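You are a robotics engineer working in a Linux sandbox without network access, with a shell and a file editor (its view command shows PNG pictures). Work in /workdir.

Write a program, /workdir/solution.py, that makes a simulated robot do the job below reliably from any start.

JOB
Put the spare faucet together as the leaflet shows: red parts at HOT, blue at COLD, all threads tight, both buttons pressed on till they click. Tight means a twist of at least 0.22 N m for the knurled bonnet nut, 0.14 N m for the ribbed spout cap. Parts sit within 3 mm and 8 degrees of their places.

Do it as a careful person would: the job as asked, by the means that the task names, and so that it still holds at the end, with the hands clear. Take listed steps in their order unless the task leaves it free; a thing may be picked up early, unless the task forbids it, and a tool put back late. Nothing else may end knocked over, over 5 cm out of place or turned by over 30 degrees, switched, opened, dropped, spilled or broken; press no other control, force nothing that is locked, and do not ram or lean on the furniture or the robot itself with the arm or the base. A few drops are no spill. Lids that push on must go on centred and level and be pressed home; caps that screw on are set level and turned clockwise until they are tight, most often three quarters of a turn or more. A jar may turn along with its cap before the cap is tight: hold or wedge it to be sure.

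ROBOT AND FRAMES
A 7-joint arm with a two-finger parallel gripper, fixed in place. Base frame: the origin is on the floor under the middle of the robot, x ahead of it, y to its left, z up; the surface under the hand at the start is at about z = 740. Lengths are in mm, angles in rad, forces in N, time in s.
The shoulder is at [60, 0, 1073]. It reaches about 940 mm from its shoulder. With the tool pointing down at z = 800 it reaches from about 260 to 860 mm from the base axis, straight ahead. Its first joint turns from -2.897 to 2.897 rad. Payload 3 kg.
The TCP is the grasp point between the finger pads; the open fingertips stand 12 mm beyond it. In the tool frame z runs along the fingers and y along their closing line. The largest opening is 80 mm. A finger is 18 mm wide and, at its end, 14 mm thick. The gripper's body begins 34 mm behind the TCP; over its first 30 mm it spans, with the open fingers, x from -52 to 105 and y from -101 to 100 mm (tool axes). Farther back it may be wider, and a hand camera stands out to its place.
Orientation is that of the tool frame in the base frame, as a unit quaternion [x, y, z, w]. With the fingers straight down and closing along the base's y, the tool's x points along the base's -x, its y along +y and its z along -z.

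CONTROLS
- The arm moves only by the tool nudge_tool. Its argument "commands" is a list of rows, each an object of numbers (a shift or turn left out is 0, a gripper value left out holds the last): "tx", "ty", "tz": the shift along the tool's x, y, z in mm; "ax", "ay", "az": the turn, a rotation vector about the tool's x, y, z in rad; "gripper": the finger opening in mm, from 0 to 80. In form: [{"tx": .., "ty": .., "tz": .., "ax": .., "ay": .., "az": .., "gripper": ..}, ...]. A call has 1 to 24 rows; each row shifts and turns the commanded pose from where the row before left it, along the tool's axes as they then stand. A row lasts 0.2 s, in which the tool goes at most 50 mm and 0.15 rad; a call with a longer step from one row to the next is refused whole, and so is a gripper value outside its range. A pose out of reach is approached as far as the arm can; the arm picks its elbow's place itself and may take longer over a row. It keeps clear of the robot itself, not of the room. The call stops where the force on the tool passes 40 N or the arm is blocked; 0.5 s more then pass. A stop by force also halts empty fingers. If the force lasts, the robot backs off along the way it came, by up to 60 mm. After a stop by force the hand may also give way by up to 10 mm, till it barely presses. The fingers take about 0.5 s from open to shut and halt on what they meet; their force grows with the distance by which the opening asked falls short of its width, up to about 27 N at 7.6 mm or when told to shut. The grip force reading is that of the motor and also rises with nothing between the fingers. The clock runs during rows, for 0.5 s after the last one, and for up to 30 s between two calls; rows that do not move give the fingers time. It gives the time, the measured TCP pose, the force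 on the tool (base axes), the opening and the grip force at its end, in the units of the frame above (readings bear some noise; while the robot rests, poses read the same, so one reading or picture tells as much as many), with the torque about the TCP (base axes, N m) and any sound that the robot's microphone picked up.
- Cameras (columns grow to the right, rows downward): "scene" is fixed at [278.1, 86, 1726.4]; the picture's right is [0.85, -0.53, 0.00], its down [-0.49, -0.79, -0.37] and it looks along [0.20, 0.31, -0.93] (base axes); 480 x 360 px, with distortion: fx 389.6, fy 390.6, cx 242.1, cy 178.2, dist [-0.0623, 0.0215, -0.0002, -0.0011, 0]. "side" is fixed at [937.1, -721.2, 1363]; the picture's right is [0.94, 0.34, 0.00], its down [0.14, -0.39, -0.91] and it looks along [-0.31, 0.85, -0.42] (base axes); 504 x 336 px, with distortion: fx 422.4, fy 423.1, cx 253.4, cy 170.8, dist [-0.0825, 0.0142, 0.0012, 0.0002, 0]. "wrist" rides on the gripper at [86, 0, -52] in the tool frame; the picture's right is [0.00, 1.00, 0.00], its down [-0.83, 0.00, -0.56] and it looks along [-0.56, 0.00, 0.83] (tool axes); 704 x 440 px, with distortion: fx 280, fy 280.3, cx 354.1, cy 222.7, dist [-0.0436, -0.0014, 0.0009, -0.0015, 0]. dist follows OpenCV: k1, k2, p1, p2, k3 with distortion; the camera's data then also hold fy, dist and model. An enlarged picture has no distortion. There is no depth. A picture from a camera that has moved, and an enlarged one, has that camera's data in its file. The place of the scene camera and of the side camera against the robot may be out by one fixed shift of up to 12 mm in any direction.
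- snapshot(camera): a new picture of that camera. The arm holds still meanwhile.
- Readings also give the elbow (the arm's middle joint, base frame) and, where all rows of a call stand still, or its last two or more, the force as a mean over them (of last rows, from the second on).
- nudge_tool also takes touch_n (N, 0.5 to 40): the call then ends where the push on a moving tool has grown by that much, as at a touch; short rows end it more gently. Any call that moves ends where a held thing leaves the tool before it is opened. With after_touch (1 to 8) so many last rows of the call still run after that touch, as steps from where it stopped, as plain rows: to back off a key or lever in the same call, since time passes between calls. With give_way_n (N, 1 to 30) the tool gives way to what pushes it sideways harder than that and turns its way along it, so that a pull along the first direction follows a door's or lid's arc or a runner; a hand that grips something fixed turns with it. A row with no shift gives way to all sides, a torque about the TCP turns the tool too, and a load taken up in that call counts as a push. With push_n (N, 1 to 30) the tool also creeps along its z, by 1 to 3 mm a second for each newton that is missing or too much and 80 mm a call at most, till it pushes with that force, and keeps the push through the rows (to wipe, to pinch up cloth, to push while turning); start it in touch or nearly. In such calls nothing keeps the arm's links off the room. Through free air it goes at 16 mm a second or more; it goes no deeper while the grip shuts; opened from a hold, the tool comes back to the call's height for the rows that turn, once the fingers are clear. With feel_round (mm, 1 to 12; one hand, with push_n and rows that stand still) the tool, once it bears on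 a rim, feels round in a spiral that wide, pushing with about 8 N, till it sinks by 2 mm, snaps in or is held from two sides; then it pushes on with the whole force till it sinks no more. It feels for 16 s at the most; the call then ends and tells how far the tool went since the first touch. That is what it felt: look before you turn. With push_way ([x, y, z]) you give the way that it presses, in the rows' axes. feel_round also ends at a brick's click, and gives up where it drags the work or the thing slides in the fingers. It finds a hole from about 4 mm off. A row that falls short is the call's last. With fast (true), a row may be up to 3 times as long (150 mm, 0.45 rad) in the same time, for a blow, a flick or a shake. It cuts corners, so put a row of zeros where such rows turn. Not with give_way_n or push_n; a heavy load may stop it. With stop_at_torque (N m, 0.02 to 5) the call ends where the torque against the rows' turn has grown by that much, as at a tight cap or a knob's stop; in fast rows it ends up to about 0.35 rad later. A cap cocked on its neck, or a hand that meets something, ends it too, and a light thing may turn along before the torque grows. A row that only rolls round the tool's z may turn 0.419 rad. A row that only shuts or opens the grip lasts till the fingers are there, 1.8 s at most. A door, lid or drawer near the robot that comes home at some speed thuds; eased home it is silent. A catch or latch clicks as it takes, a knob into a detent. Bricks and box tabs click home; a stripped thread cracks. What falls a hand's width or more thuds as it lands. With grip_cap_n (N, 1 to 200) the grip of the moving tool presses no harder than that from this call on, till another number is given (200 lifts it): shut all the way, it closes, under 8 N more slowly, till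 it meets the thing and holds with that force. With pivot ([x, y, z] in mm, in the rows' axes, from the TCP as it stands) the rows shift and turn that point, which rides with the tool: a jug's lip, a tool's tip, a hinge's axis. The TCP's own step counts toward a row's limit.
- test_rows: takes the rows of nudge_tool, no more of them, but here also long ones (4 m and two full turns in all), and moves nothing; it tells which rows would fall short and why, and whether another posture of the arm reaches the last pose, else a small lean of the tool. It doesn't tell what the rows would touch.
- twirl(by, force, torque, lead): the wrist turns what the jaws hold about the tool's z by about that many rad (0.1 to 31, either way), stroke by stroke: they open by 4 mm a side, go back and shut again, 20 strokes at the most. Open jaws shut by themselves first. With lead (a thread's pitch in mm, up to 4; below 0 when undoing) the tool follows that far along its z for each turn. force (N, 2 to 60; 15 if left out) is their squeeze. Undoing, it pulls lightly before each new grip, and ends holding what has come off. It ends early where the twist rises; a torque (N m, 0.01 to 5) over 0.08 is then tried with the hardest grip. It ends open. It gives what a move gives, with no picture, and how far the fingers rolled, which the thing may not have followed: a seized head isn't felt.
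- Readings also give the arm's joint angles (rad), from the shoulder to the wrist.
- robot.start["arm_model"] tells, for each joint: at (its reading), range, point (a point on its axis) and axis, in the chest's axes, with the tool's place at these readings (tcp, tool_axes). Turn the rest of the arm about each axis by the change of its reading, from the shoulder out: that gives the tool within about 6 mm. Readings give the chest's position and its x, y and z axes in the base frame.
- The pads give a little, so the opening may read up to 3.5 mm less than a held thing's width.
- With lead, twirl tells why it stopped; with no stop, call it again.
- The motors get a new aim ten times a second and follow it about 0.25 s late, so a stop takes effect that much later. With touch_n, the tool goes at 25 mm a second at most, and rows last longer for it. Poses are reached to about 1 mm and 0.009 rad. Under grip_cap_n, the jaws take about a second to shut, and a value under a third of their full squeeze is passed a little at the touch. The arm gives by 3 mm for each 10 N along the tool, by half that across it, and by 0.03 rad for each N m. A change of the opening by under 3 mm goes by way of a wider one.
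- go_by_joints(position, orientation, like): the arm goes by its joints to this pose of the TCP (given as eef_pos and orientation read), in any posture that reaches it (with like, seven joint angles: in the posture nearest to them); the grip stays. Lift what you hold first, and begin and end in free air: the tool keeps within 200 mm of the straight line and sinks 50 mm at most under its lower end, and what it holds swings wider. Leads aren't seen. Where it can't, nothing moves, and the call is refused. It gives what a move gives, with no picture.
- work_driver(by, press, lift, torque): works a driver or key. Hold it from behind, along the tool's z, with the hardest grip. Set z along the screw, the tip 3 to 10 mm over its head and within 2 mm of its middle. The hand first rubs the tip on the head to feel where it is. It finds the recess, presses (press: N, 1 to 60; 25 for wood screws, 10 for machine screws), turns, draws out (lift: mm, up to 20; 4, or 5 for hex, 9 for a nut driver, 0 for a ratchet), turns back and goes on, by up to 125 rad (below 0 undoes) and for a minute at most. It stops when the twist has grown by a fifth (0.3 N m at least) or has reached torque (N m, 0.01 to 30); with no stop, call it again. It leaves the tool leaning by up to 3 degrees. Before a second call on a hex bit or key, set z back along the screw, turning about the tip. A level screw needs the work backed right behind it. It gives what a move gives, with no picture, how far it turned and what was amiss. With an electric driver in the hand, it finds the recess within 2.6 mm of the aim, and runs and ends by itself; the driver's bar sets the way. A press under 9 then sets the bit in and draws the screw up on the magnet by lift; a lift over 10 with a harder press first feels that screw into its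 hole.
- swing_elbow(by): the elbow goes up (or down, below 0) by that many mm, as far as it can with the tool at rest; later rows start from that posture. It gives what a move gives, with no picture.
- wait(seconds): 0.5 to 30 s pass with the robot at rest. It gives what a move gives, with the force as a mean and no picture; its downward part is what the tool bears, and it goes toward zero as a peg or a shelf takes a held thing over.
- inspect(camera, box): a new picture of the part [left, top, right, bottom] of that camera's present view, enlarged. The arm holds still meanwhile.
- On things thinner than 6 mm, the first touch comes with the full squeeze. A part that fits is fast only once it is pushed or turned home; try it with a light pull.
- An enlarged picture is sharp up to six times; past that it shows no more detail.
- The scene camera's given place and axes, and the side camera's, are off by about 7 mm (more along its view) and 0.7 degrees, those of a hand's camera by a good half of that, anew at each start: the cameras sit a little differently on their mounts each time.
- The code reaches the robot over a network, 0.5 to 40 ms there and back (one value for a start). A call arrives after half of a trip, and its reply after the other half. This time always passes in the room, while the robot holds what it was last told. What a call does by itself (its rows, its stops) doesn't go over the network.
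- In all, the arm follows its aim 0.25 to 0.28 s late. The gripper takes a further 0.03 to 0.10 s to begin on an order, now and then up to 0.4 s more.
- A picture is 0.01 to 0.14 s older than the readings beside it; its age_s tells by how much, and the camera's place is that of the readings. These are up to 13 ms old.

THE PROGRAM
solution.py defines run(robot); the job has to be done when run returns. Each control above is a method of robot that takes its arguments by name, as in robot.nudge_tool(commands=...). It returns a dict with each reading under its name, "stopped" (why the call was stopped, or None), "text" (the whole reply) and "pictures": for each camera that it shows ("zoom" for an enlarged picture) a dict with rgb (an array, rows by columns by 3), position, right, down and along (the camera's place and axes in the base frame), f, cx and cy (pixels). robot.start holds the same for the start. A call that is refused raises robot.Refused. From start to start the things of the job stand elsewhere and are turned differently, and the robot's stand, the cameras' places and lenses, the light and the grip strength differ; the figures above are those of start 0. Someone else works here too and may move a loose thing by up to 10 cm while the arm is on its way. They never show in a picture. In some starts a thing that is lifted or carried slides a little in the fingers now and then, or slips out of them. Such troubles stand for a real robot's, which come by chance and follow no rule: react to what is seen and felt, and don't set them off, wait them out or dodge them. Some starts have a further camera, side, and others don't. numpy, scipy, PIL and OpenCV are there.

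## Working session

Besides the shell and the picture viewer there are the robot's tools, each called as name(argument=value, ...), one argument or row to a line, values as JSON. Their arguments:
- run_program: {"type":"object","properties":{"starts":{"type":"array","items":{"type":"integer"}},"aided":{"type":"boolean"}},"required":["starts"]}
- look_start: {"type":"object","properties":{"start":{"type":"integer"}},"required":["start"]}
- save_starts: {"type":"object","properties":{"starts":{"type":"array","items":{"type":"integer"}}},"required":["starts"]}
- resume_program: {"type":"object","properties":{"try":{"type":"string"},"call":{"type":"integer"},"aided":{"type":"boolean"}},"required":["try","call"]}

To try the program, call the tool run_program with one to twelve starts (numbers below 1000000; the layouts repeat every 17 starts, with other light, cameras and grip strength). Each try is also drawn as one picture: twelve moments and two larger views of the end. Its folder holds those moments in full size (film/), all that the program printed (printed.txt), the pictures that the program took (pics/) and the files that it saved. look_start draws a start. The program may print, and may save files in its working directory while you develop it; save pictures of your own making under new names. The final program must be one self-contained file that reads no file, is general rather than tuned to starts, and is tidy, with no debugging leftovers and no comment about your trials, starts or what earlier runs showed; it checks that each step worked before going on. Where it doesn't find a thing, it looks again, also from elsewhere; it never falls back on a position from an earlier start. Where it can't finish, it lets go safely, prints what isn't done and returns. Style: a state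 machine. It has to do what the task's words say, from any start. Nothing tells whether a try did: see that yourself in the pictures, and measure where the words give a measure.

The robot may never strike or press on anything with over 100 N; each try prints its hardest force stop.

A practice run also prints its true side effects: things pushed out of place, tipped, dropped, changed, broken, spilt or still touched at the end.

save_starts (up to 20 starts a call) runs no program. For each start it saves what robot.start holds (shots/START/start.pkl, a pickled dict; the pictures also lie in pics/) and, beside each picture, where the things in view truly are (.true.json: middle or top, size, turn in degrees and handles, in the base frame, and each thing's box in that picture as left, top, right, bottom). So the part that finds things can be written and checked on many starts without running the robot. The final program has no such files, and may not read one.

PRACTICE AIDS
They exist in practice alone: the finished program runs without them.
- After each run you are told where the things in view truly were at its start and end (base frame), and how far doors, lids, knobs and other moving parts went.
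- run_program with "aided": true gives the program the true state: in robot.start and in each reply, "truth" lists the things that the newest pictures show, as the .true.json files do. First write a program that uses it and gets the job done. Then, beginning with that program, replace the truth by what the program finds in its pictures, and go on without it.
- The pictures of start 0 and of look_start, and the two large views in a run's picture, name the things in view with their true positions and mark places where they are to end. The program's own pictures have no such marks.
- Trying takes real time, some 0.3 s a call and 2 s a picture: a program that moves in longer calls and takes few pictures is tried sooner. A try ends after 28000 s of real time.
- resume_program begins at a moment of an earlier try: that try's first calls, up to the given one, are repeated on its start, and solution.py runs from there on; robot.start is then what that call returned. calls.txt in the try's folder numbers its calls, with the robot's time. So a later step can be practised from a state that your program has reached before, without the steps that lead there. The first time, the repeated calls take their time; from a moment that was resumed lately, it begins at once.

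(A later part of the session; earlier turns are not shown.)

```bash
cd /workdir && cat src/25_parts.py; sed -n 1,200p src/60_find.py
```

```text
# ------------------------------------------------------------------- the kit
# A part's origin is the middle of its underside. The faucet's origin is on the table
# under the middle post, with x away from the labels and y along the row of posts.

VALVE_SPAN = 101.6
VALVE_TOP = 65.3
DOT_AHEAD, DOT_HEIGHT = 36.0, 29.8
LEVELS = (0.0, 9.0, 29.3, 44.0)

SEAT = Shape(Drum(8.7, 0, 10, BLACK, [(8.5, 0.3), (8.5, 9.7), (4.0, 10)], bore=4.0))
NUT = Shape(Drum(17.7, 0, 14, BRASS, [(17.7, 0.3), (17.4, 13.6), (7.0, 14)], bore=7.0))
BELL = Shape(Drum(22.5, 3, 29, WHITE, bore=7.3),
             Drum(21.2, 29, 31.3, WHITE, [(21.2, 31.3), (7.3, 33)], bore=7.3, sides=False),
             Drum(24.0, 0, 3, OTHER, [(23.9, 0.3)], bore=20.5, sides=False))
KNOB = Shape(Drum(19.7, 15.8, 22, WHITE, [(19.4, 21.6), (9.7, 20.6)], bore=9.3, sides=False),
             Drum(20.6, 0, 15.8, WHITE, bore=5.4, sides=False),
             loops=[square(8.7, 15.8), square(8.6, 0.8), star(8, 20.0, 22.1, 0.0), star(8, 20.0, 22.1, 15.8)])
STEM = Shape(Block((-4, 4), (-4, 4), (23.5, 38.2), WHITE, lines=True), Drum(3.0, 38.2, 46.5, WHITE, sides=False))
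DIVERTER = Shape(Drum(6.0, 0, 8.5, BRASS, [(5.7, 0.3), (5.8, 8.2)]),
                 Drum(4.0, 8.5, 15.5, BRASS),
                 Drum(6.0, 15.5, 30, BRASS, [(5.8, 15.8), (5.7, 29.7)]))
RING = Shape(Drum(17.0, 0, 9, WHITE, [(16.8, 0.3), (16.8, 8.6), (12.6, 8.6), (12.5, 0.3)], bore=12.4))
CAP = Shape(Drum(16.9, 0, 19.5, WHITE, [(16.7, 0.3)]),
            Drum(15.9, 19.5, 21.5, WHITE, [(15.9, 21.3)], sides=False))

ELBOW = [np.array([137.8 + 14 * np.sin(a), 0, 42.5 + 14 * np.cos(a)]) for a in np.linspace(-0.34, np.pi / 2, 5)]
TUBE_START, TUBE_END = np.array([16.0, 0, 14.5]), ELBOW[0]
TUBE_WAY = unit(TUBE_END - TUBE_START)
SPOUT = Shape(Drum(17.0, 0, 30, WHITE, [(16.85, 0.0), (16.85, 29.7), (12.2, 29.7)], bore=12.2),
              pipe(TUBE_START, TUBE_END, 8.6, WHITE),
              *(pipe(start, end, 8.6, WHITE) for start, end in zip(ELBOW, ELBOW[1:])),
              Drum(10.7, 30.8, 44.5, WHITE, [(10.4, 31.1), (10.4, 44.2)], frame=pose((151.8, 0, 0))))


def cartridge_shape(tint):
    return Shape(Drum(8.7, 0, 11, tint, [(8.4, 0.4)]),
                 Drum(12.5, 11, 14, tint, [(12.3, 11.2), (12.3, 13.8)], sides=False),
                 Drum(6.5, 14, 23.5, tint, [(6.3, 23.3)]),
                 Drum(4.6, 23.5, 39, WHITE, sides=False),
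                 Drum(3.0, 39, 46.5, WHITE, [(2.7, 46.0)]))


def button_shape(tint):
    return Shape(Drum(9.0, 0, 13.5, tint, [(8.7, 0.4), (8.7, 13.2)]))


def valve_pieces(side):
    post = Drum(13.5, 44, VALVE_TOP, BRASS, [(13.4, VALVE_TOP - 0.1), (9.2, VALVE_TOP - 0.7)],
                bore=9.1, frame=pose((0, side * VALVE_SPAN, 0)))
    dot = Drum(6.5, DOT_HEIGHT - 0.3, DOT_HEIGHT, OTHER, [(6.55, DOT_HEIGHT)], sides=False,
               frame=pose((-DOT_AHEAD, side * VALVE_SPAN, 0)))
    deck_end = Drum(27.0, 29, 44, WHITE, sides=False, frame=pose((0, side * 104.0, 0)))
    return post, dot, deck_end


BODY = Shape(Block((-45.2, 40), (-135, 135), (0, 29.3), WOOD),
             Block((-27, 27), (-118, 118), (29, 44), WHITE),
             Drum(12.0, 44, 82.5, BRASS),
             Drum(10.0, 82.5, 91.5, BRASS, [(9.85, 91.2), (6.35, 90.6)], bore=6.4),
             *valve_pieces(-1), *valve_pieces(1))

SPOUT_REST = Shape(Block((-20, 20), (-92, 98), (0, 9), WOOD, lines=True),
                   Drum(11.2, 9, 24.3, WOOD, [(10.7, 24.0)], frame=pose((0, 75.6, 0))),
                   Block((-11.9, 11.9), (-85.8, -66.4), (9, 40.3), WOOD, lines=True))


@dataclass(eq=False)
class Hold:
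    """A round stretch of a part that the pads can take, and how far beyond the TCP it then lies."""
    at: tuple
    depth: float
    width: float
    axis: tuple = (0, 0, 1)
    cost: float = 0.0


@dataclass(eq=False)
class Kind:
    """A sort of part. Heights of its underside over the table: where it first meets the faucet,
    where it has surely entered, where it lands when let go, and where it is home.
    It is put on by the first of its holds, and in so many ways (turns about its axis)."""
    name: str
    shape: Shape
    tint: int
    holds: list
    meets: float
    entered: float
    lands: float
    home: float
    ways: int = 24
    either_way_up: bool = False
    up: tuple = (0, 0, 1)

    @cached_property
    def tilts(self):
        """The angles from upright at which a round part can lie still."""
        angles = np.radians(np.arange(-2, 183, 2))
        heights = np.array([((self.shape.middle - self.shape.hull) @ level(a)[[1, 2, 0]]).max() for a in angles])
        still = angles[1:-1][(heights[1:-1] < heights[:-2]) & (heights[1:-1] < heights[2:])]
        return still[still < 2] if self.either_way_up else still


def waist(height, depth, width):
    return [Hold((0, 0, height), depth, width)]


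RUBBER_SEAT = Kind("rubber seat", SEAT, BLACK, waist(8, 9, 17.4), 65.3, 63, 45, 44, either_way_up=True)
BONNET_NUT = Kind("bonnet nut", NUT, BRASS, waist(8.5, 6.5, 35.6), 101, 65, 63, 59)
CHROME_BELL = Kind("chrome bell", BELL, WHITE, waist(23, 7, 45), 101, 48, 44.3, 44.3)
ACRYLIC_KNOB = Kind("acrylic knob", KNOB, WHITE, waist(9, 6, 44), 101, 81, 78.2, 78.2, ways=4)
BRASS_DIVERTER = Kind("diverter", DIVERTER, BRASS, waist(25, 7, 12), 91.5, 77, 68, 68)
NYLON_RING = Kind("nylon ring", RING, WHITE, waist(5.7, 8.3, 34), 98, 56, 44, 44, either_way_up=True)
SPOUT_CAP = Kind("spout cap", CAP, WHITE, waist(12.5, 5.5, 34), 98, 90, 88.2, 84.5)
TUBE_HOLDS = [Hold(TUBE_START + along * TUBE_WAY, 3.2, 18, TUBE_WAY, abs(along - 46) / 10)
              for along in (30, 46, 62, 78, 94, 110)]
SWING_SPOUT = Kind("spout", SPOUT, WHITE, [Hold((0, 0, 20), 4, 34), Hold((151.8, 0, 34), 6, 22, cost=4), *TUBE_HOLDS],
                   98, 58, 53, 53, ways=1, up=(-0.21, 0, 0.978))
COLOURS = {RED: "red", BLUE: "blue"}
CARTRIDGES = {tint: Kind(f"{name} cartridge", cartridge_shape(tint), tint, waist(20, 8, 13) + waist(25, 3, 13),
                         65.3, 57, 54.2, 54.2, ways=4)
              for tint, name in COLOURS.items()}
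BUTTONS = {tint: Kind(f"{name} button", button_shape(tint), tint, waist(10, 8, 18), 101, 98, 95.8, 94)
           for tint, name in COLOURS.items()}


# ------------------------------------------------------------ finding things

def spot_body(view):
    """The likeliest pose of the faucet in a wide picture: a pale deck on wood on the table; and a score."""
    steps = np.arange(-900, 901, 5.0)
    grid = lattice(steps, steps, [TABLE + 38])[:, :, 0]
    tints = view.tints_at(grid)
    layers = [np.isin(tints, kinds).astype(np.float32) for kinds in ((WHITE, BRASS), (WOOD, BRASS), (GREEN,))]
    near = lattice(*[np.arange(-180, 181, 5.0)] * 2, [0])[:, :, 0]
    best, top = None, 0.0
    for yaw in np.arange(0, np.pi, np.pi / 48):
        across, along, _ = abs(carry(spin(-yaw), near)).transpose(2, 0, 1)
        out = np.maximum(across - 42, along - 135)
        zones = (across < 22) & (along < 120), (out < 0) & (across > 27), (out > 12) & (out < 28)
        score = np.prod([cv2.filter2D(layer, -1, zone / zone.sum(), borderType=cv2.BORDER_CONSTANT)
                         for layer, zone in zip(layers, zones)], axis=0)
        if score.max() > top:
            at = grid.reshape(-1, 3)[score.argmax()] - 38 * UP
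            best, top = pose(at) @ spin(bearing(at) + wrap(yaw - bearing(at), np.pi)), float(score.max())
    return best, top


def dots_in(view, tint):
    """The places of round spots of this tint that are as large as the HOT and COLD dots."""
    places = []
    for blob in blobs_of(opened(view.tints == tint, 2), 20):
        points = view.on_level(blob[:, ::-1], TABLE + DOT_HEIGHT)
        spread = 2 * np.sqrt(abs(np.linalg.eigvalsh(np.cov(points[:, :2].T))))
        if 4.0 < spread[0] and spread[1] < 8.5:
            places.append(points.mean(0))
    return places


def body_by_dots(view, rough):
    """The faucet's pose from its two dots, and the side (1 or -1 along its y) that is HOT."""
    best, least = (None, 0), 70.0
    for red in dots_in(view, RED):
        for blue in dots_in(view, BLUE):
            hot = 1 if (red - blue) @ rough[:3, 1] > 0 else -1
            body = (pose((red + blue) / 2) @ spin(heading(hot * (red - blue)) - np.pi / 2)
                    @ pose((DOT_AHEAD, 0, -DOT_HEIGHT)))
            miss = (0.5 * np.linalg.norm(body[:3, 3] - rough[:3, 3]) + 60 * (1 - tint_share(view, BODY, body))
                    + 3 * abs(np.linalg.norm(red - blue) - 2 * VALVE_SPAN))
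            if miss < least:
                best, least = (body, hot), miss
    return best


def calibrate(views, body, hot):
    """Sets the hand camera's mounting error from close pictures of the faucet; returns the faucet's pose."""
    camera = views[0].camera
    slack = np.array([4, 4, 4, 0.01, 0.01, 0.01, 20, 20, 0.7, 0.05])

    def apply(x):
        x = x * slack
        camera.error = pose(x[:3], x[3:6])
        return pose((*(body[:2, 3] + x[6:8]), TABLE + x[8]), body[:3, :3]) @ spin(x[9])

    def misses(x, marks, error):
        frame = apply(x)
        return np.concatenate([x, *(((view.project(carry(frame, points)) - pixels) * ways).sum(1) / error
                                    for view, points, pixels, ways in marks)])

    x, marks = np.zeros(10), []
    for view in views:
        for tint, side in ((RED, hot), (BLUE, -hot)):
            dot = np.array([-DOT_AHEAD, side * VALVE_SPAN, DOT_HEIGHT])
            marks += [(view, [dot, dot], view.project(place), np.eye(2) / view.scale(place))
                      for place in dots_in(view, tint) if np.linalg.norm(place - carry(body, dot)) < 25]
    x = least_squares(misses, x, args=(marks, 0.3), loss="soft_l1").x
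    for reach in (1.5, 0.8, 0.5):
        frame, marks = apply(x), []
        for view in views:
            points, pixels, normals = view.outline(BODY, frame)
            if len(points):
                scale = view.scale(points.mean(0))
                offsets, clear = view.nearest_edges(pixels, normals, max(reach * scale, 1.3))
                marks.append((view, carry(inverse(frame), points), pixels + offsets[:, None] * normals,
                              normals * clear[:, None] / scale))
        x = least_squares(misses, x, args=(marks, 0.3), loss="cauchy", f_scale=0.6).x
    return apply(x)


@dataclass(eq=False)
class Part:
    """A part that was seen: where it is, and how well the pictures bore that out."""
    kind: Kind
    frame: np.ndarray
    score: float = 1.0

    @property
    def thing(self):
        return self.kind.shape, self.frame

    @property
    def middle(self):
        return carry(self.frame, self.kind.shape.middle)

    @property
    def tilt(self):
        return angle_between(self.frame[:3, :3] @ self.kind.up, UP)

    def stands(self, floor):
        return self.tilt < 0.05 and abs(self.frame[2, 3] - floor) < 1

    def near(self, other):
        return np.linalg.norm(self.middle - other.middle) < 11

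    def gap_to(self, other):
        return distance_to([other.thing], carry(self.frame, self.kind.shape.skin))


def swept(views, kind, frame, shifts, others=()):
    """The part at the one of these shifts where its edges match best."""
    scores = sum(sweep(view, kind.shape, frame, shifts, others) for view in views)
    return Part(kind, pose(shifts[scores.argmax()]) @ frame, scores.max())


def quarter_turn(views, shape, frame, others):
    """A shape with fourfold symmetry, turned about its axis to where its edges match best."""
    frames = [fit(views, shape, frame @ spin(angle), (0.7, 0.7, 0, 0, 0, 0.2), 1.0, others, axes=frame)
              for angle in np.arange(8) * np.pi / 16]
    return max(frames, key=lambda at: sum(edge_share(view, shape, at, others) or 0 for view in views))


def refined(views, kind, frame, slack, others):
    """The part that the pictures show close to this pose."""
    frame = fit(views, kind.shape, frame, slack, 1.5, others)
    if kind is ACRYLIC_KNOB and likeness(views, KNOB, frame, others) > 0.3:
        frame = quarter_turn(views, KNOB, frame, others)
    return Part(kind, frame, likeness(views, kind.shape, frame, others))


def laid(shape, turn, place):
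    """The pose of a shape that has this turn and lies on a level with its middle over a place."""
    offset = carry(turn, shape.middle) * [1, 1, 0] + UP * carry(turn, shape.hull)[:, 2].min()
    return pose(place - offset) @ turn


def showing(views, shape, frame, most=3):
    """The views that show a shape best."""
    def merit(view):
        share = view.in_sight(carry(frame, shape.hull[::7]), []).mean()
        return (share > 0.55) * share ** 3 * view.scale(frame[:3, 3]) * unit(view.eye - frame[:3, 3])[2]
    merits = np.array([merit(view) for view in views])
    return [views[k] for k in np.argsort(-merits)[:most] if merits[k] > max(0.3 * merits.max(), 0.2)]


def unexplained(view, tint, known):
    mask = view.tints == tint
    for shape, frame in known:
        mask &= ~view.cover(shape, frame, 0)
    return opened(mask, 2)


def perches(view, mask, kind, chart, known):
    """Places on the table, or on the flat top of a known thing, from which a part could reach into a mask."""
    floor = chart.body[2, 3]
    stride = max(1, round(2 * view.scale(view.on_level(view.extent / 2, floor))))
    near = cv2.dilate(mask[::stride, ::stride], np.ones((int(kind.shape.size) | 1,) * 2, np.uint8))
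    pixels, groups = np.argwhere(near)[:, ::-1] * stride, []
    for height in LEVELS:
        places = view.on_level(pixels, floor + height + kind.shape.size) - kind.shape.size * UP
        clear = np.min([shape.distance(carry(inverse(frame), places + 4 * UP)) for shape, frame in known], axis=0)
        groups.append(places[chart.spans(places) & (clear > 3) & ((clear < 5) | (height == 0))])
    return np.concatenate(groups)[:30000]


def seeds(view, kind, turns, chart, known):
    """Poses with one of these turns at which a part would have its own tint, grouped by place."""
    mask = unexplained(view, kind.tint, known).astype(np.uint8)
    places = perches(view, mask, kind, chart, known)
    frames = [laid(kind.shape, turn, np.zeros(3)) for turn in turns]
    points, normals, tints = kind.shape.spots
    shares = np.zeros((len(turns), len(places) + 1))
    for share, frame in zip(shares, frames if len(places) else ()):
        tops = points[(normals @ frame[2, :3] > 0.6) & (tints == kind.tint)]
        tops = carry(frame, tops[np.linspace(0, len(tops) - 1, 30).astype(int)])
        share[:-1] = remap(mask, view.project(places[:, None] + tops), cv2.INTER_NEAREST).mean(1)
    groups = []
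    while len(groups) < (25 if len(turns) == 1 else 8) and shares.max() > 0.4:
        away = np.linalg.norm(places - places[shares.max(0).argmax()], axis=1)
        near = np.flatnonzero(away < 8)
        groups.append([pose(places[near[share[near].argmax()]]) @ frame
                       for share, frame in zip(shares, frames) if share[near].max() > 0.7 * shares.max()])
        shares[:, np.flatnonzero(away < 14)] = 0
    return groups


def find_round(views, kind, chart, known, fallen=False):
    """All that looks like a part of this round kind, standing or else fallen."""
    turns = [spin(yaw) @ pose(turn=(0, tilt, 0)) for tilt in (kind.tilts[1:] if fallen else [0.0])
             for yaw in (np.arange(24) * np.pi / 12 if np.sin(tilt) > 0.1 else [0.0])]
    shifts, leads = patch(9.0, 0.9), []
    for view in views:
        for frames in seeds(view, kind, turns, chart, known):
            others = [thing for thing in known if distance_to([thing], frames[0][None, :3, 3]) < 45]
            tries = [swept([view], kind, frame, shifts, others) for frame in frames]
```

```bash
cd /workdir && sed -n 200,340p src/60_find.py; cat src/20_shapes.py
```

```text
            tries = [swept([view], kind, frame, shifts, others) for frame in frames]
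            leads += sorted(tries, key=lambda part: -part.score)[:3]
    parts = []
    for lead in sorted(leads, key=lambda part: -part.score)[:18] if fallen else apart(leads, 5.0)[:8]:
        near = showing(views, kind.shape, lead.frame)
        parts.append(refined(near, kind, lead.frame, LYING if fallen else ON_TABLE, known))
    return parts


def apart(parts, distance):
    """The parts, best first, without those that lie within a distance of a better one."""
    kept = []
    for part in sorted(parts, key=lambda part: -part.score):
        if all(np.linalg.norm(part.middle - other.middle) > distance for other in kept):
            kept.append(part)
    return kept


def streaks(view, floor, known):
    """The two ends (at about the tube's height) of each long, narrow, pale streak in a picture."""
    scale = view.scale(view.on_level(view.extent / 2, floor + 25))
    depth = cv2.distanceTransform(unexplained(view, WHITE, known).astype(np.uint8), cv2.DIST_L2, 5) / scale
    ridge = (depth > 4) & (depth < 11.5) & (depth > cv2.dilate(depth, np.ones((5, 5), np.uint8)) - 0.9 / scale)
    lines = cv2.HoughLinesP(ridge.astype(np.uint8), 1, np.pi / 360, int(50 * scale), None, 70 * scale, 8 * scale)
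    found = []
    for line in () if lines is None else lines:
        start, end = view.on_level(line.reshape(2, 2), floor + 25)
        points = view.on_level(np.argwhere(ridge)[:, ::-1], floor + 25) - (start + end) / 2
        points = points[(np.linalg.norm(np.cross(points, unit(end - start)), axis=1) < 3)
                        & (np.linalg.norm(points, axis=1) < 75)] + (start + end) / 2
        way = np.linalg.svd(points - points.mean(0), full_matrices=False)[2][0]
        if all(np.linalg.norm(points.mean(0) - other) > 25 for other, _ in found):
            found.append((points.mean(0), way))
    return found


def find_spout(views, floor, known):
    """All that looks like the spout, however it lies: its tube is tried along each pale streak."""
    tube = inverse(pose((TUBE_START + TUBE_END) / 2) @ swing((1, 0, 0), TUBE_END - TUBE_START))
    leads = []
    for view in views:
        for middle, way in streaks(view, floor, known)[:3]:
            ray = unit(view.eye - middle)
            shifts = lattice(np.arange(-24, 25, 1.5), [-1.2, 0, 1.2], np.arange(-12, 33, 6)).reshape(-1, 3)
            shifts = shifts @ np.array([way, unit(np.cross(ray, way)), ray / ray[2]])
            tries = []
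            for sign, rise, roll in lattice((-1, 1), (-0.05, 0.12, 0.32), (0, -0.4, 0.4, -1.57, 1.57)).reshape(-1, 3):
                along = unit(sign * way + rise * ray / ray[2])
                frame = (pose(middle) @ spin(heading(along)) @ pose(turn=(0, -np.arcsin(along[2]), 0))
                         @ pose(turn=(roll, 0, 0)) @ tube)
                tries.append(swept([view], SWING_SPOUT, frame, shifts))
            for part in sorted(tries, key=lambda part: -part.score)[:2]:
                frame = fit([view], SPOUT, part.frame, ANYHOW, 3.0, known)
                leads.append((likeness([view], SPOUT, frame, known), view, frame))
    parts = []
    for _, view, frame in sorted(leads, key=lambda lead: -lead[0])[:4]:
        near = showing(views, SPOUT, frame, 4) or [view]
        middle = frame @ inverse(tube)
        way, ray = middle[:3, 0], unit(view.eye - middle[:3, 3])
        across = unit(np.cross(ray, way))
        shifts = lattice(np.arange(-3, 4, 1.5), [-1, 0, 1], np.arange(-21, 22, 1.5)).reshape(-1, 3) @ [way, across, ray]
        tries = []
        for rise in np.arange(-0.2, 0.21, 0.04):
            tries.append(swept(near, SWING_SPOUT, turned(frame, middle[:3, 3], rise * across), shifts))
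        standing = turned(frame, middle[:3, 3], turn_of(swing(frame[:3, :3] @ SWING_SPOUT.up, UP)))
        standing = pose(ray / ray[2] * (floor - carry(standing, SPOUT.hull)[:, 2].min())) @ standing
        for frame in (max(tries, key=lambda part: part.score).frame, fit(near, SPOUT, standing, LYING, 4.0, known)):
            frame = fit(near, SPOUT, fit(near, SPOUT, frame, ANYHOW, 3.0, known), ANYHOW, 1.5, known)
            sunk = floor - carry(frame, SPOUT.hull)[:, 2].min()
            parts.append(Part(SWING_SPOUT, frame, likeness(near, SPOUT, frame, known) - 0.02 * max(sunk - 2, 0)))
    return parts


def find_again(views, part, floor, others):
    """A part as close pictures show it near its last place."""
    kind = part.kind
    if not views:
        return Part(kind, part.frame, 0.0)
    frame, parts = swept(views, kind, part.frame, patch(9.0, 0.7), others).frame, []
    for slack in (ON_TABLE, ANYHOW)[:len(views)]:
        parts.append(refined(views, kind, fit(views, kind.shape, frame, slack, 2.0, others), slack, others))
        frame = parts[-1].frame
    return parts[0] if part.stands(floor) and parts[0].score > parts[-1].score - 0.1 else parts[-1]


def find_in_hand(view, kind, frame, others):
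    """The pose of a held part that may have slid or swung between the pads; None if it is not seen."""
    pads = backed(view.tool, -PAD_MIDDLE)
    shifts = patch(9.0, 0.7, pads[:3, [0, 2]].T)
    tries = [swept([view], kind, turned(frame, pads[:3, 3], angle * pads[:3, 1]), shifts, others)
             for angle in np.arange(-0.48, 0.5, 0.08)]
    starts = [frame, *(part.frame for part in sorted(tries, key=lambda part: -part.score)[:2])]
    fits = [fit([view], kind.shape, start, SLID, 1.5, others, axes=pads, prior=frame) for start in starts]
    shares = [edge_share(view, kind.shape, at, others) or 0.0 for at in (frame, *fits)]
    shares[0] += 0.1
    return (frame, *fits)[np.argmax(shares)] if max(shares) > 0.3 else None


def find_on_post(views, kind, home, others):
    """A part on its post, at the height at which the pictures bear it out best."""
    if not views:
        return Part(kind, home, 0.0)
    parts = []
    for low in np.arange(-1, kind.meets - kind.home + 3, 8):
        frame = swept(views, kind, home, np.arange(low, low + 8, 0.5)[:, None] * UP, others).frame
        slack = (0.15, 0.15, 3, 0, 0, 0.05 * (kind.ways < 24))
        frame = fit(views, kind.shape, frame, slack, 1.2, others, axes=pose(frame[:3, 3]))
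        parts.append(Part(kind, frame, likeness(views, kind.shape, frame, others)))
    return max(parts, key=lambda part: part.score)


def find_swung(view, home, others):
    """The pose of the spout on its post, wherever it has swung."""
    frame = max((home @ spin(angle) for angle in np.arange(-2.5, 2.5, 0.012)),
                key=lambda at: tint_share(view, SPOUT, at) * sweep(view, SPOUT, at, patch(1.0)).max())
    return fit([view], SPOUT, frame, (0.1, 0.1, 0.1, 0, 0, 0.05), 1.5, others, axes=pose(frame[:3, 3]))


def find_rest(views, floor, known):
    """The wooden spout rest as a list of one (shape, pose) pair, or of none."""
    found, top = [], 0.3
    for view in views:
        wood = unexplained(view, WOOD, known).astype(np.uint8)
        for blob in blobs_of(cv2.morphologyEx(opened(wood, 4) * wood, cv2.MORPH_CLOSE, np.ones((35, 35))), 1500)[:3]:
            points = view.on_level(blob[::5, ::-1], floor + 9)
            spread, ways = np.linalg.eigh(np.cov(points[:, :2].T))
            if not (9 ** 2 < spread[0] < 16 ** 2 and 22 ** 2 < spread[1] < 65 ** 2):
                continue
            for yaw in heading(ways[:, 0]) + np.array([0, np.pi]):
                frame = pose(points.mean(0) - 9 * UP) @ spin(yaw)
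                shifts = carry(spin(yaw), lattice(np.arange(-5, 6), np.arange(-60, 61), [0]).reshape(-1, 3))
                frame = pose(shifts[sweep(view, SPOUT_REST, frame, shifts).argmax()]) @ frame
                frame = fit([view], SPOUT_REST, frame, (5, 5, 0, 0, 0, 0.1), 4.0)
                score = likeness(showing(views, SPOUT_REST, frame), SPOUT_REST, frame)
                if score > top:
                    found, top = [(SPOUT_REST, frame)], score
    return found


# -------------------------------------------------------------------- shapes

GREEN, WHITE, BLACK, RED, BLUE, BRASS, WOOD, OTHER, UNSEEN = range(9)
NO_POINTS = np.zeros((0, 3))


class Drum:
    """A cylinder or tube round its z axis; rims are the (radius, z) of the circles that show."""

    def __init__(self, radius, low, high, tint=OTHER, rims=(), bore=0.0, sides=True, frame=None):
        self.radius, self.low, self.high, self.tint = radius, low, high, tint
        self.rims, self.bore, self.sides = rims, bore, sides
        self.grain = 5.0
        self.frame = pose() if frame is None else frame

    def distance(self, points):
        out = np.hypot(points[..., 0], points[..., 1])
        across = np.maximum(out - self.radius, self.bore - out) if self.bore else out - self.radius
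        along = np.maximum(self.low - points[..., 2], points[..., 2] - self.high)
        return (np.hypot(np.maximum(across, 0), np.maximum(along, 0))
                + np.minimum(np.maximum(across, along), 0))

    def edges(self, eye, gap):
        """Points and tangents of the rims, and of the outline as seen from eye."""
        lines = [(NO_POINTS, NO_POINTS)]
        for radius, z in self.rims:
            spokes = ring_of(radius, gap)
            lines.append((spokes * radius + UP * z, spokes[:, [1, 0, 2]] * [-1, 1, 0]))
        away = np.hypot(eye[0], eye[1])
        if self.sides and away > 1.5 * self.radius:
            slant = away / np.linalg.norm(eye)
            heights = spaced(self.low + 1, self.high - 1, gap / max(slant, 0.1))[:, None] * UP
            for side in (-1, 1):
                spoke = level(heading(eye) + side * np.arccos(self.radius / away))
                lines.append((heights + spoke * self.radius, 0 * heights + UP))
        return joined(lines)

    def skin(self, gap, inset=0.0):
        """Points and normals all over the outside."""
        spokes = ring_of(self.radius, gap)
        bands = [(spokes * self.radius + UP * z, spokes)
                 for z in spaced(self.low + inset, self.high - inset, gap)]
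        for radius in spaced(self.bore + inset, self.radius - inset, gap):
            spokes = ring_of(radius, gap)
            bands.append((spokes * radius + UP * self.low, 0 * spokes - UP))
            bands.append((spokes * radius + UP * self.high, 0 * spokes + UP))
        return joined(bands)


class Block:
    """A box between the given bounds."""

    def __init__(self, xs, ys, zs, tint=OTHER, lines=False, frame=None):
        self.bounds = np.sort(np.array([xs, ys, zs], float))
        self.tint, self.lines = tint, lines
        self.grain = np.ptp(self.bounds, axis=1).max() / 10
        self.frame = pose() if frame is None else frame

    def distance(self, points):
        out = np.maximum(self.bounds[:, 0] - points, points - self.bounds[:, 1])
        return np.linalg.norm(np.maximum(out, 0), axis=-1) + np.minimum(out.max(-1), 0)

    def edges(self, eye, gap):
        lines = [(NO_POINTS, NO_POINTS)]
        for axis in range(3) if self.lines else ():
            points = lattice(*[spaced(low + 1, high - 1, gap) if k == axis else (low, high)
                               for k, (low, high) in enumerate(self.bounds)]).reshape(-1, 3)
            lines.append((points, 0 * points + np.eye(3)[axis]))
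        return joined(lines)

    def skin(self, gap, inset=0.0):
        faces = []
        for axis in range(3):
            for sign, end in zip((-1, 1), self.bounds[axis]):
                points = lattice(*[[end] if k == axis else spaced(low + inset, high - inset, gap)
                                   for k, (low, high) in enumerate(self.bounds)]).reshape(-1, 3)
                faces.append((points, 0 * points + sign * np.eye(3)[axis]))
        return joined(faces)


class Shape:
    """A rigid thing made of drums and blocks; loops are further edges that show, as closed polygons."""

    def __init__(self, *pieces, loops=()):
        self.pieces, self.loops = pieces, loops
        self.into = [inverse(piece.frame) for piece in pieces]
        self.hulls = [carry(piece.frame, piece.skin(piece.grain)[0]) for piece in pieces]
        self.hull = np.concatenate(self.hulls)
        self.middle = (self.hull.min(0) + self.hull.max(0)) / 2
        self.size = np.linalg.norm(self.hull - self.middle, axis=1).max()

    def gather(self, sample):
        return joined([(carry(piece.frame, points), ways @ piece.frame[:3, :3].T)
                       for piece in self.pieces for points, ways in [sample(piece)]])

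    def distance(self, points):
        return np.min([piece.distance(carry(into, points))
                       for piece, into in zip(self.pieces, self.into)], axis=0)

    def edges(self, eye, gap):
        def sample(piece):
            return piece.edges(carry(inverse(piece.frame), eye), gap)
        sides = [(loop, np.roll(loop, -1, 0) - loop) for loop in self.loops]
        return joined([self.gather(sample), *((start + side / 2, unit(side)) for start, side in sides)])

    def hides(self, points, eye):
        """Which of the points cannot be seen from eye because this shape is in the way."""
        ways = unit(eye - points)
        nearest = np.maximum(((self.middle - points) * ways).sum(1), 0)
        near = np.linalg.norm(points + ways * nearest[:, None] - self.middle, axis=1) < self.size
        hidden = np.zeros(len(points), bool)
        if near.any():
            steps = np.r_[0.7, 1.5, 2.5, np.arange(4, 2 * self.size + 4, max(2.0, self.size / 15))]
            steps = np.minimum(steps + np.maximum(nearest[near, None] - self.size, 0),
                               np.linalg.norm(eye - points[near, None], axis=2))
            path = points[near, None] + ways[near, None] * steps[..., None]
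            hidden[near] = self.distance(path).min(1) < -0.55
        return hidden

    @cached_property
    def skin(self):
        return self.gather(lambda piece: piece.skin(4.0))[0]

    @cached_property
    def spots(self):
        """Surface points with their normals and tints."""
        gap = float(np.clip(self.size / 6, 2.0, 4.0))
        return joined([(carry(piece.frame, points), normals @ piece.frame[:3, :3].T,
                        np.full(len(points), piece.tint))
                       for piece in self.pieces for points, normals in [piece.skin(gap, 1.4)]])


def star(points, inner, outer, z):
    """A star-shaped loop with its inner corners on the axes, in short sides."""
    corners = np.array([level(k * np.pi / points) * (inner, outer)[k % 2] + z * UP for k in range(2 * points)])
    return np.linspace(corners, np.roll(corners, -1, 0), 4, endpoint=False, axis=1).reshape(-1, 3)


def square(side, z):
    return star(4, side / 2, side / np.sqrt(2), z)


def pipe(start, end, radius, tint, sides=True):
    way = np.subtract(end, start)
    return Drum(radius, 0, np.linalg.norm(way), tint, sides=sides, frame=pose(start) @ swing(UP, way))
```

```bash
cd /workdir && cat dev/wrap.py dev/rs.py dev/one.py dev/st.py dev/lg.sh dev/build.sh; cat dev/lib.py
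```

```text
# ---- dev wrapper
import pickle as _pk, traceback as _tb, time as _time, sys as _sys
np.set_printoptions(precision=2, suppress=True, linewidth=200)
_LOG = open('log.txt', 'w')
_N = [0]
def L(*a): print(*a, file=_LOG, flush=True)
_view_of = Arm.view_of
def _vo(self, picture):
    v = _view_of(self, picture); _N[0] += 1; v.number = _N[0]
    p = {k: x for k, x in picture.items() if k != 'rgb'}
    p['png'] = cv2.imencode('.png', picture['rgb'])[1]
    f = _sys._getframe(2)
    _pk.dump(dict(picture=p, tool=self.tool, gap=self.gap, error=self.camera.error, cast=self.camera.cast, time=self.reply['time'], by=f.f_code.co_name), open(f'v{_N[0]:03d}.pkl', 'wb'))
    L(f'  pic {_N[0]} by {f.f_code.co_name}')
    return v
Arm.view_of = _vo
def _aim(self, a):
    f = self.aim
    for row in a.get('commands', []): f = f @ pose([row.get(k, 0) for k in ("tx", "ty", "tz")], [row.get(k, 0) for k in ("ax", "ay", "az")])
    return f
_call = Arm.call
def _c(self, control, **a):
    s = _call(self, control, **a); r = self.reply; lean, yaw = attitude(self.tool)
    L(f"    t{r['time']:.0f} n{len(a.get('commands', []))} {({k: v for k, v in a.items() if k not in ('commands', 'push_way')}) or ''} p{r['eef_pos']} e{self.tool[:3, 3] - _aim(self, a)[:3, 3]} j3 {r['joint angles'][2]:.1f} yaw{yaw:.2f} lean{np.linalg.norm(lean):.2f} F{r['force']} Mz{r['moment'][2]} g{r['finger_gap']}/{r['grip_force']}", r.get('heard') or '', (s or '')[:70], *[v for k, v in r.items() if 'reach' in k and control != 'swing_elbow'])
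    return s
Arm.call = _c
_run = run
def run(robot):
    t = _time.time()
    try: _run(robot)
    except Exception: L(_tb.format_exc()); print('CRASH', _tb.format_exc()[-200:])
    print(f'real {_time.time() - t:.0f}s cpu {_time.process_time():.0f}s pics {_N[0]} MB {__import__("resource").getrusage(0).ru_maxrss >> 10}')
def _f(fr): return f"{fr[:3,3]} yaw{np.degrees(heading(fr[:3,0])):.1f} tilt{np.degrees(angle_between(fr[:3,2],UP)):.1f}"
def _state(name):
    m = getattr(Job, name)
    def w(self):
        L(f"{name.upper()} {self.steps[0][0].name if self.steps else ''} call{_CALLS[0]}"); t = _time.process_time(); _JOB[:] = [self]
        if name in ('choose', 'search', 'plan', 'aim_spout'): _save(self)
        s = m(self); p = self.part
        if name in ('calibrate', 'search', 'park'):
            L('  body', _f(self.bench.body), 'err', self.arm.camera.error[:3, 3], 'clutter', len(self.bench.room.clutter), 'leaflets', len(self.bench.leaflets), 'rest', len(self.bench.rest))
            for q in self.bench.loose: L('   stock', q.kind.name, _f(q.frame), f'{q.score:.2f}')
        if name in ('locate', 'check', 'screw', 'press'): L('  => part', p.kind.name, _f(p.frame), f'h{p.frame[2,3]-self.bench.floor:.1f} score {p.score:.2f}', _true(p))
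        if name in ('plan', 'grasp', 'carry') and self.grip: L('  => held', self.grip.held[:3, 3], self.grip.held[:3, 2], self.grip.opening, 'parks' * self.parks)
        if name == 'next_step' and len(self.steps) in (10, 11): L('  => stems', {k: round(np.degrees(v + self.bench.ahead) % 90, 1) for k, v in self.stems.items()})
        if _time.process_time() - t > 3: L(f'  cpu {_time.process_time() - t:.0f}')
        return s
    setattr(Job, name, w)
_JOB = []; _CALLS = [0]
for _s in State:
    if _s is not State.DONE: _state(_s.name.lower())
_KINDS = {k.name: k for k, _ in LEAFLET}
def _save(j):
    b = j.bench; P = lambda ps: [(p.kind.name, p.frame, p.score) for p in ps]; B = lambda ts: [([(q.bounds, q.frame) for q in s.pieces], f) for s, f in ts]
    _pk.dump(dict(**({"chart": [np.packbits(b.chart.bare), np.packbits(b.chart.pale)]} if b.chart.bare is not None else {}), body=b.body, low=b.chart.low, high=b.chart.high, leaflets=B(b.leaflets), furniture=B(b.room.furniture), clutter=B(b.room.clutter), rest=[f for _, f in b.rest], loose=P(b.loose), fitted=P(b.fitted), mistakes=P(b.mirages), left=len(j.steps), hot=j.hot_side, stems=j.stems, error=j.arm.camera.error, cast=j.arm.camera.cast, aim=j.arm.aim, lens={k: (np.zeros((440, 704, 0)) if k == 'rgb' else v) for k, v in j.arm.lens.items()}, lost=j.lost_at, part=b.loose.index(j.part) if j.part in b.loose else None, reply={k: j.arm.reply[k] for k in ('eef_pos', 'orientation', 'finger_gap', 'time')}), open(f's{_CALLS[0]:04d}.pkl', 'wb'))
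def _restore(robot, d):
    robot.start.setdefault('pictures', {}); robot.start['pictures'] = {'wrist': d['lens']}
    j = Job(robot); b = j.bench; P = lambda ps: [Part(_KINDS[n], f, s) for n, f, s in ps]; B = lambda ts: [(Shape(*[Block(*q, frame=g) for q, g in s]), f) for s, f in ts]
    b.body = d['body']; b.chart = Chart.__new__(Chart); b.chart.low, b.chart.high, b.chart.body = d['low'], d['high'], d['body']; b.chart.bare, b.chart.pale = [np.unpackbits(x, count=561*561).reshape(561, 561) > 0 for x in d["chart"]] if "chart" in d else (None, None)
    if "chart" not in d: b.draw_chart = lambda *a: None
    b.leaflets, b.room.furniture, b.room.clutter = B(d['leaflets']), B(d['furniture']), B(d['clutter']); b.rest = [(SPOUT_REST, f) for f in d['rest']]
    b.loose, b.fitted, b.mirages = P(d['loose']), P(d['fitted']), P(d['mistakes']); j.steps = LEAFLET[16 - d['left']:]; j.hot_side, j.stems = d['hot'], d['stems']
    j.arm.camera.error, j.arm.camera.cast, j.arm.aim, j.lost_at = d['error'], d['cast'], d['aim'], d['lost']; j.part = None if d['part'] is None else b.loose[d['part']]
    return j
_fa = find_again
def find_again(views, part, *a, **k):
    r = _fa(views, part, *a, **k); L('  again', part.kind.name, r.middle - part.middle, f'{r.score:.2f}'); _note(views, part.kind, r.frame); return r
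def _note(views, kind, frame):
    for v in views: _NOTES[v.number] = (kind.name, frame)
    _pk.dump(_NOTES, open('notes.pkl', 'wb'))
_NOTES = {}
_fh = find_in_hand
def find_in_hand(view, kind, frame, others):
    _note([view], kind, frame); r = _fh(view, kind, frame, others); T = inverse(view.tool)
    if r is None: return L("  inhand none")
    L('  inhand', (T @ r)[:3, 3] - (T @ frame)[:3, 3], turn_of(T @ r @ inverse(T @ frame)), f'{edge_share(view, kind.shape, frame, others) or 0:.2f} -> {edge_share(view, kind.shape, r, others) or 0:.2f}'); _note([view], kind, r); return r
_la = Job.look_at
def _l(self, kind, frame, *a):
    v = _la(self, kind, frame, *a); _note([v], kind, frame); return v
Job.look_at = _l
_TRUTH = []
def _true(p):
    if not _TRUTH: return ''
    ts = _TRUTH[0]; ts = ts['things'] if isinstance(ts, dict) else ts
    ts = [t for t in ts if t['name'].endswith(p.kind.name)]
    if not ts: return ''
    t = min(ts, key=lambda t: np.linalg.norm(p.middle - t['centre'])); return f"TRUE d{p.middle - t['centre']} {({k: v for k, v in t.items() if k not in ('name', 'centre', 'box', 'handles', 'boxes')})}"
class _R:
    def __init__(s, r): s._r = r; s.start = dict(r.start); s.Refused = r.Refused
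    def __getattr__(s, n):
        f = getattr(s._r, n)
        def g(**k):
            _CALLS[0] += 1; r = f(**k)
            if r.get('truth') and r.get('pictures'): _TRUTH[:] = [r['truth']]
            return r
        return g
_print = print
def print(*a, **k):
    _print(*a, **k)
    if 'file' not in k: L('!!', *a)
_run2 = run
def run(robot): _run2(_R(robot))
import sys,base64,os
run,call=sys.argv[1],int(sys.argv[2]); state=sys.argv[3] if len(sys.argv)>3 else 'CHOOSE'
d=base64.b64encode(open(f'/workdir/runs/{run}/s{call:04d}.pkl','rb').read()).decode()
open('/tmp/rs.py','w').write(f'''
import base64
_D=_pk.loads(base64.b64decode("{d}")); _CALLS[0]={call}
def _before(j): pass
def _run(robot):
    j=_restore(robot,_D); j.resume=State.{state}
    if not _before(j): j.run()
''')
os.system('/workdir/dev/build.sh dev/wrap.py /tmp/rs.py '+' '.join(sys.argv[4:]))
_ns = Job.next_step
def _ns2(self):
    _ns(self); return State.WITHDRAW
Job.next_step = _ns2
exec(open('/workdir/dev/lib.py').read())
_KINDS = {k.name: k for k, _ in LEAFLET}
_w=open('/workdir/dev/wrap.py').read(); exec(_w[_w.index('def _restore'):_w.index('_fa = find_again')])
class Rb: pass
def state(run,call):
    d=pickle.load(open(f'/workdir/runs/{run}/s{call:04d}.pkl','rb')); r=Rb(); r.start=dict(d['reply']); r.start['joint angles']=[0]*7
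    return _restore(r,d)
#!/bin/bash
# compact log
grep -v "^    t\|^  pic\|^   stock" runs/$1/log.txt | sed "s/'size': \[[^]]*\], //; s/'foot_top_z'/z/; s/'yaw'/y/; s/'tilt'/t/; s/  */ /g" | awk '/^[A-Z_]+ /{ if ($1=="CHOOSE") printf "\n%s", $0; else printf " %s", $1; next} {printf "%s", $0}' | sed 's/=> part [a-z ]*//g; s/again [a-z ]*/ag/g'; echo
#!/bin/bash
cd /workdir; cat src/[0-9]*.py > solution.py; for f in "$@"; do cat $f >> solution.py; done; python3 -m py_compile solution.py && wc -l solution.py
import sys,pickle,glob,json,time,os
for _f in sorted(glob.glob('/workdir/src/[0-9]*.py')): exec(compile(open(_f).read(),_f,'exec'))
sys.path.insert(0,'/workdir/dev')
from mont import mont
np.set_printoptions(precision=2,suppress=True,linewidth=200)
PAL=np.array([[90,160,90],[255,255,255],[0,0,0],[0,0,255],[255,60,0],[0,200,255],[60,100,150],[200,0,200],[60,60,60]],np.uint8)
def truth_of(i):
    T={}
    for c in ('scene','wrist','side'):
        for t in json.load(open(f'/workdir/shots/{i%17}/pics/000_{c}.true.json'))['things']: T[(t['name'],tuple(t['centre']))]=t
    return list(T.values())
def draw(view,things,im=None,col=(0,0,255),k=1):
    im=view.rgb[...,::-1].copy() if im is None else im
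    for shape,frame in things:
        for u in view.outline(shape,frame,gap=1.2)[1]: cv2.circle(im,tuple(np.round(((u+.5)*k-.5)).astype(int)),0 if view.scale(frame[:3,3])*k<3 else 1,col,-1)
    return im
class _A(Arm):
    def __init__(s,d,cam): s.d=d; s.camera=cam
    tool=property(lambda s:s.d['tool']); gap=property(lambda s:s.d['gap'])
def load(run,ns=None,cam=None):
    fs=sorted(glob.glob(f'/workdir/runs/{run}/v[0-9]*.pkl'))
    if cam is None:
        cam=Camera(); d=pickle.load(open(fs[-1],'rb')); cam.error=d['error']; cam.cast=d['cast']
    out=[]
    for k,f in enumerate(fs,1):
        if ns is not None and k not in ns: continue
        d=pickle.load(open(f,'rb')); d['picture']['rgb']=cv2.imdecode(d['picture']['png'],1)
        v=_A(d,cam).view_of(d['picture']); v.d=d; v.number=k; out.append(v)
    return out
def bgr(v): return v.rgb[...,::-1].copy()
import re
def body_of(run):
    t=open(f'/workdir/runs/{run}/printed.txt').read()
    m=re.search(r'cal \d+ \[(.*?)\] (\S+)',t); return pose([float(x) for x in m[1].split()])@spin(float(m[2]))
RUNS={int(r.split('start')[1]):r.split('/')[-1] for r in sorted(glob.glob('/workdir/runs/01[23]_*')) if 'cal ' in open(r+'/printed.txt').read()}
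def split(vs):
    return [v for v in vs if v.focal<800 and v.number!=2],[v for v in vs if v.focal>=800 and v.number>2]
def split(i,vs):
    if RUNS[i].startswith('012'): return vs[:1]+vs[10:],vs[2:10]
    return vs[:1]+vs[2:-9],vs[-9:]
_x=np.load('/workdir/dev/fix_mix.npy'); CAM0=Camera(); CAM0.error=pose(_x[:3],_x[3:6]/100)
def old(f):
    p=pickle.load(open(f'/workdir/runs/{f}.pkl','rb')); v=View(p,CAM0)
    v.tool=pose(p['tcp'],(v.told@inverse(CAMERA_MOUNT))[:3,:3]); v.told=v.tool@CAMERA_MOUNT; return v
KN={'rubber seat':RUBBER_SEAT,'red cartridge':CARTRIDGES[RED],'blue cartridge':CARTRIDGES[BLUE],'knurled bonnet nut':BONNET_NUT,'chrome bell':CHROME_BELL,'acrylic knob':ACRYLIC_KNOB,'red button':BUTTONS[RED],'blue button':BUTTONS[BLUE],'brass diverter':BRASS_DIVERTER,'nylon ring':NYLON_RING,'ribbed spout cap':SPOUT_CAP}
def crop(v,c,n=100,k=2,things=(),label='',tints=False):
    im=PAL[v.tints] if tints else bgr(v); u=v.project(c)
    im=cv2.warpAffine(im,np.array([[k,0,k*(n/2-u[0])],[0,k,k*(n/2-u[1])]]),(int(n*k),int(n*k)),flags=cv2.INTER_NEAREST if tints else cv2.INTER_CUBIC)
    for s,f in things:
        for p in v.outline(s,f)[1]: cv2.circle(im,tuple(np.round((p-u+n/2)*k).astype(int)),0 if k*v.scale(c)<4 else 1,(0,0,255),-1)
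    cv2.putText(im,label,(2,12),0,.45,(0,255,255)); return im
```

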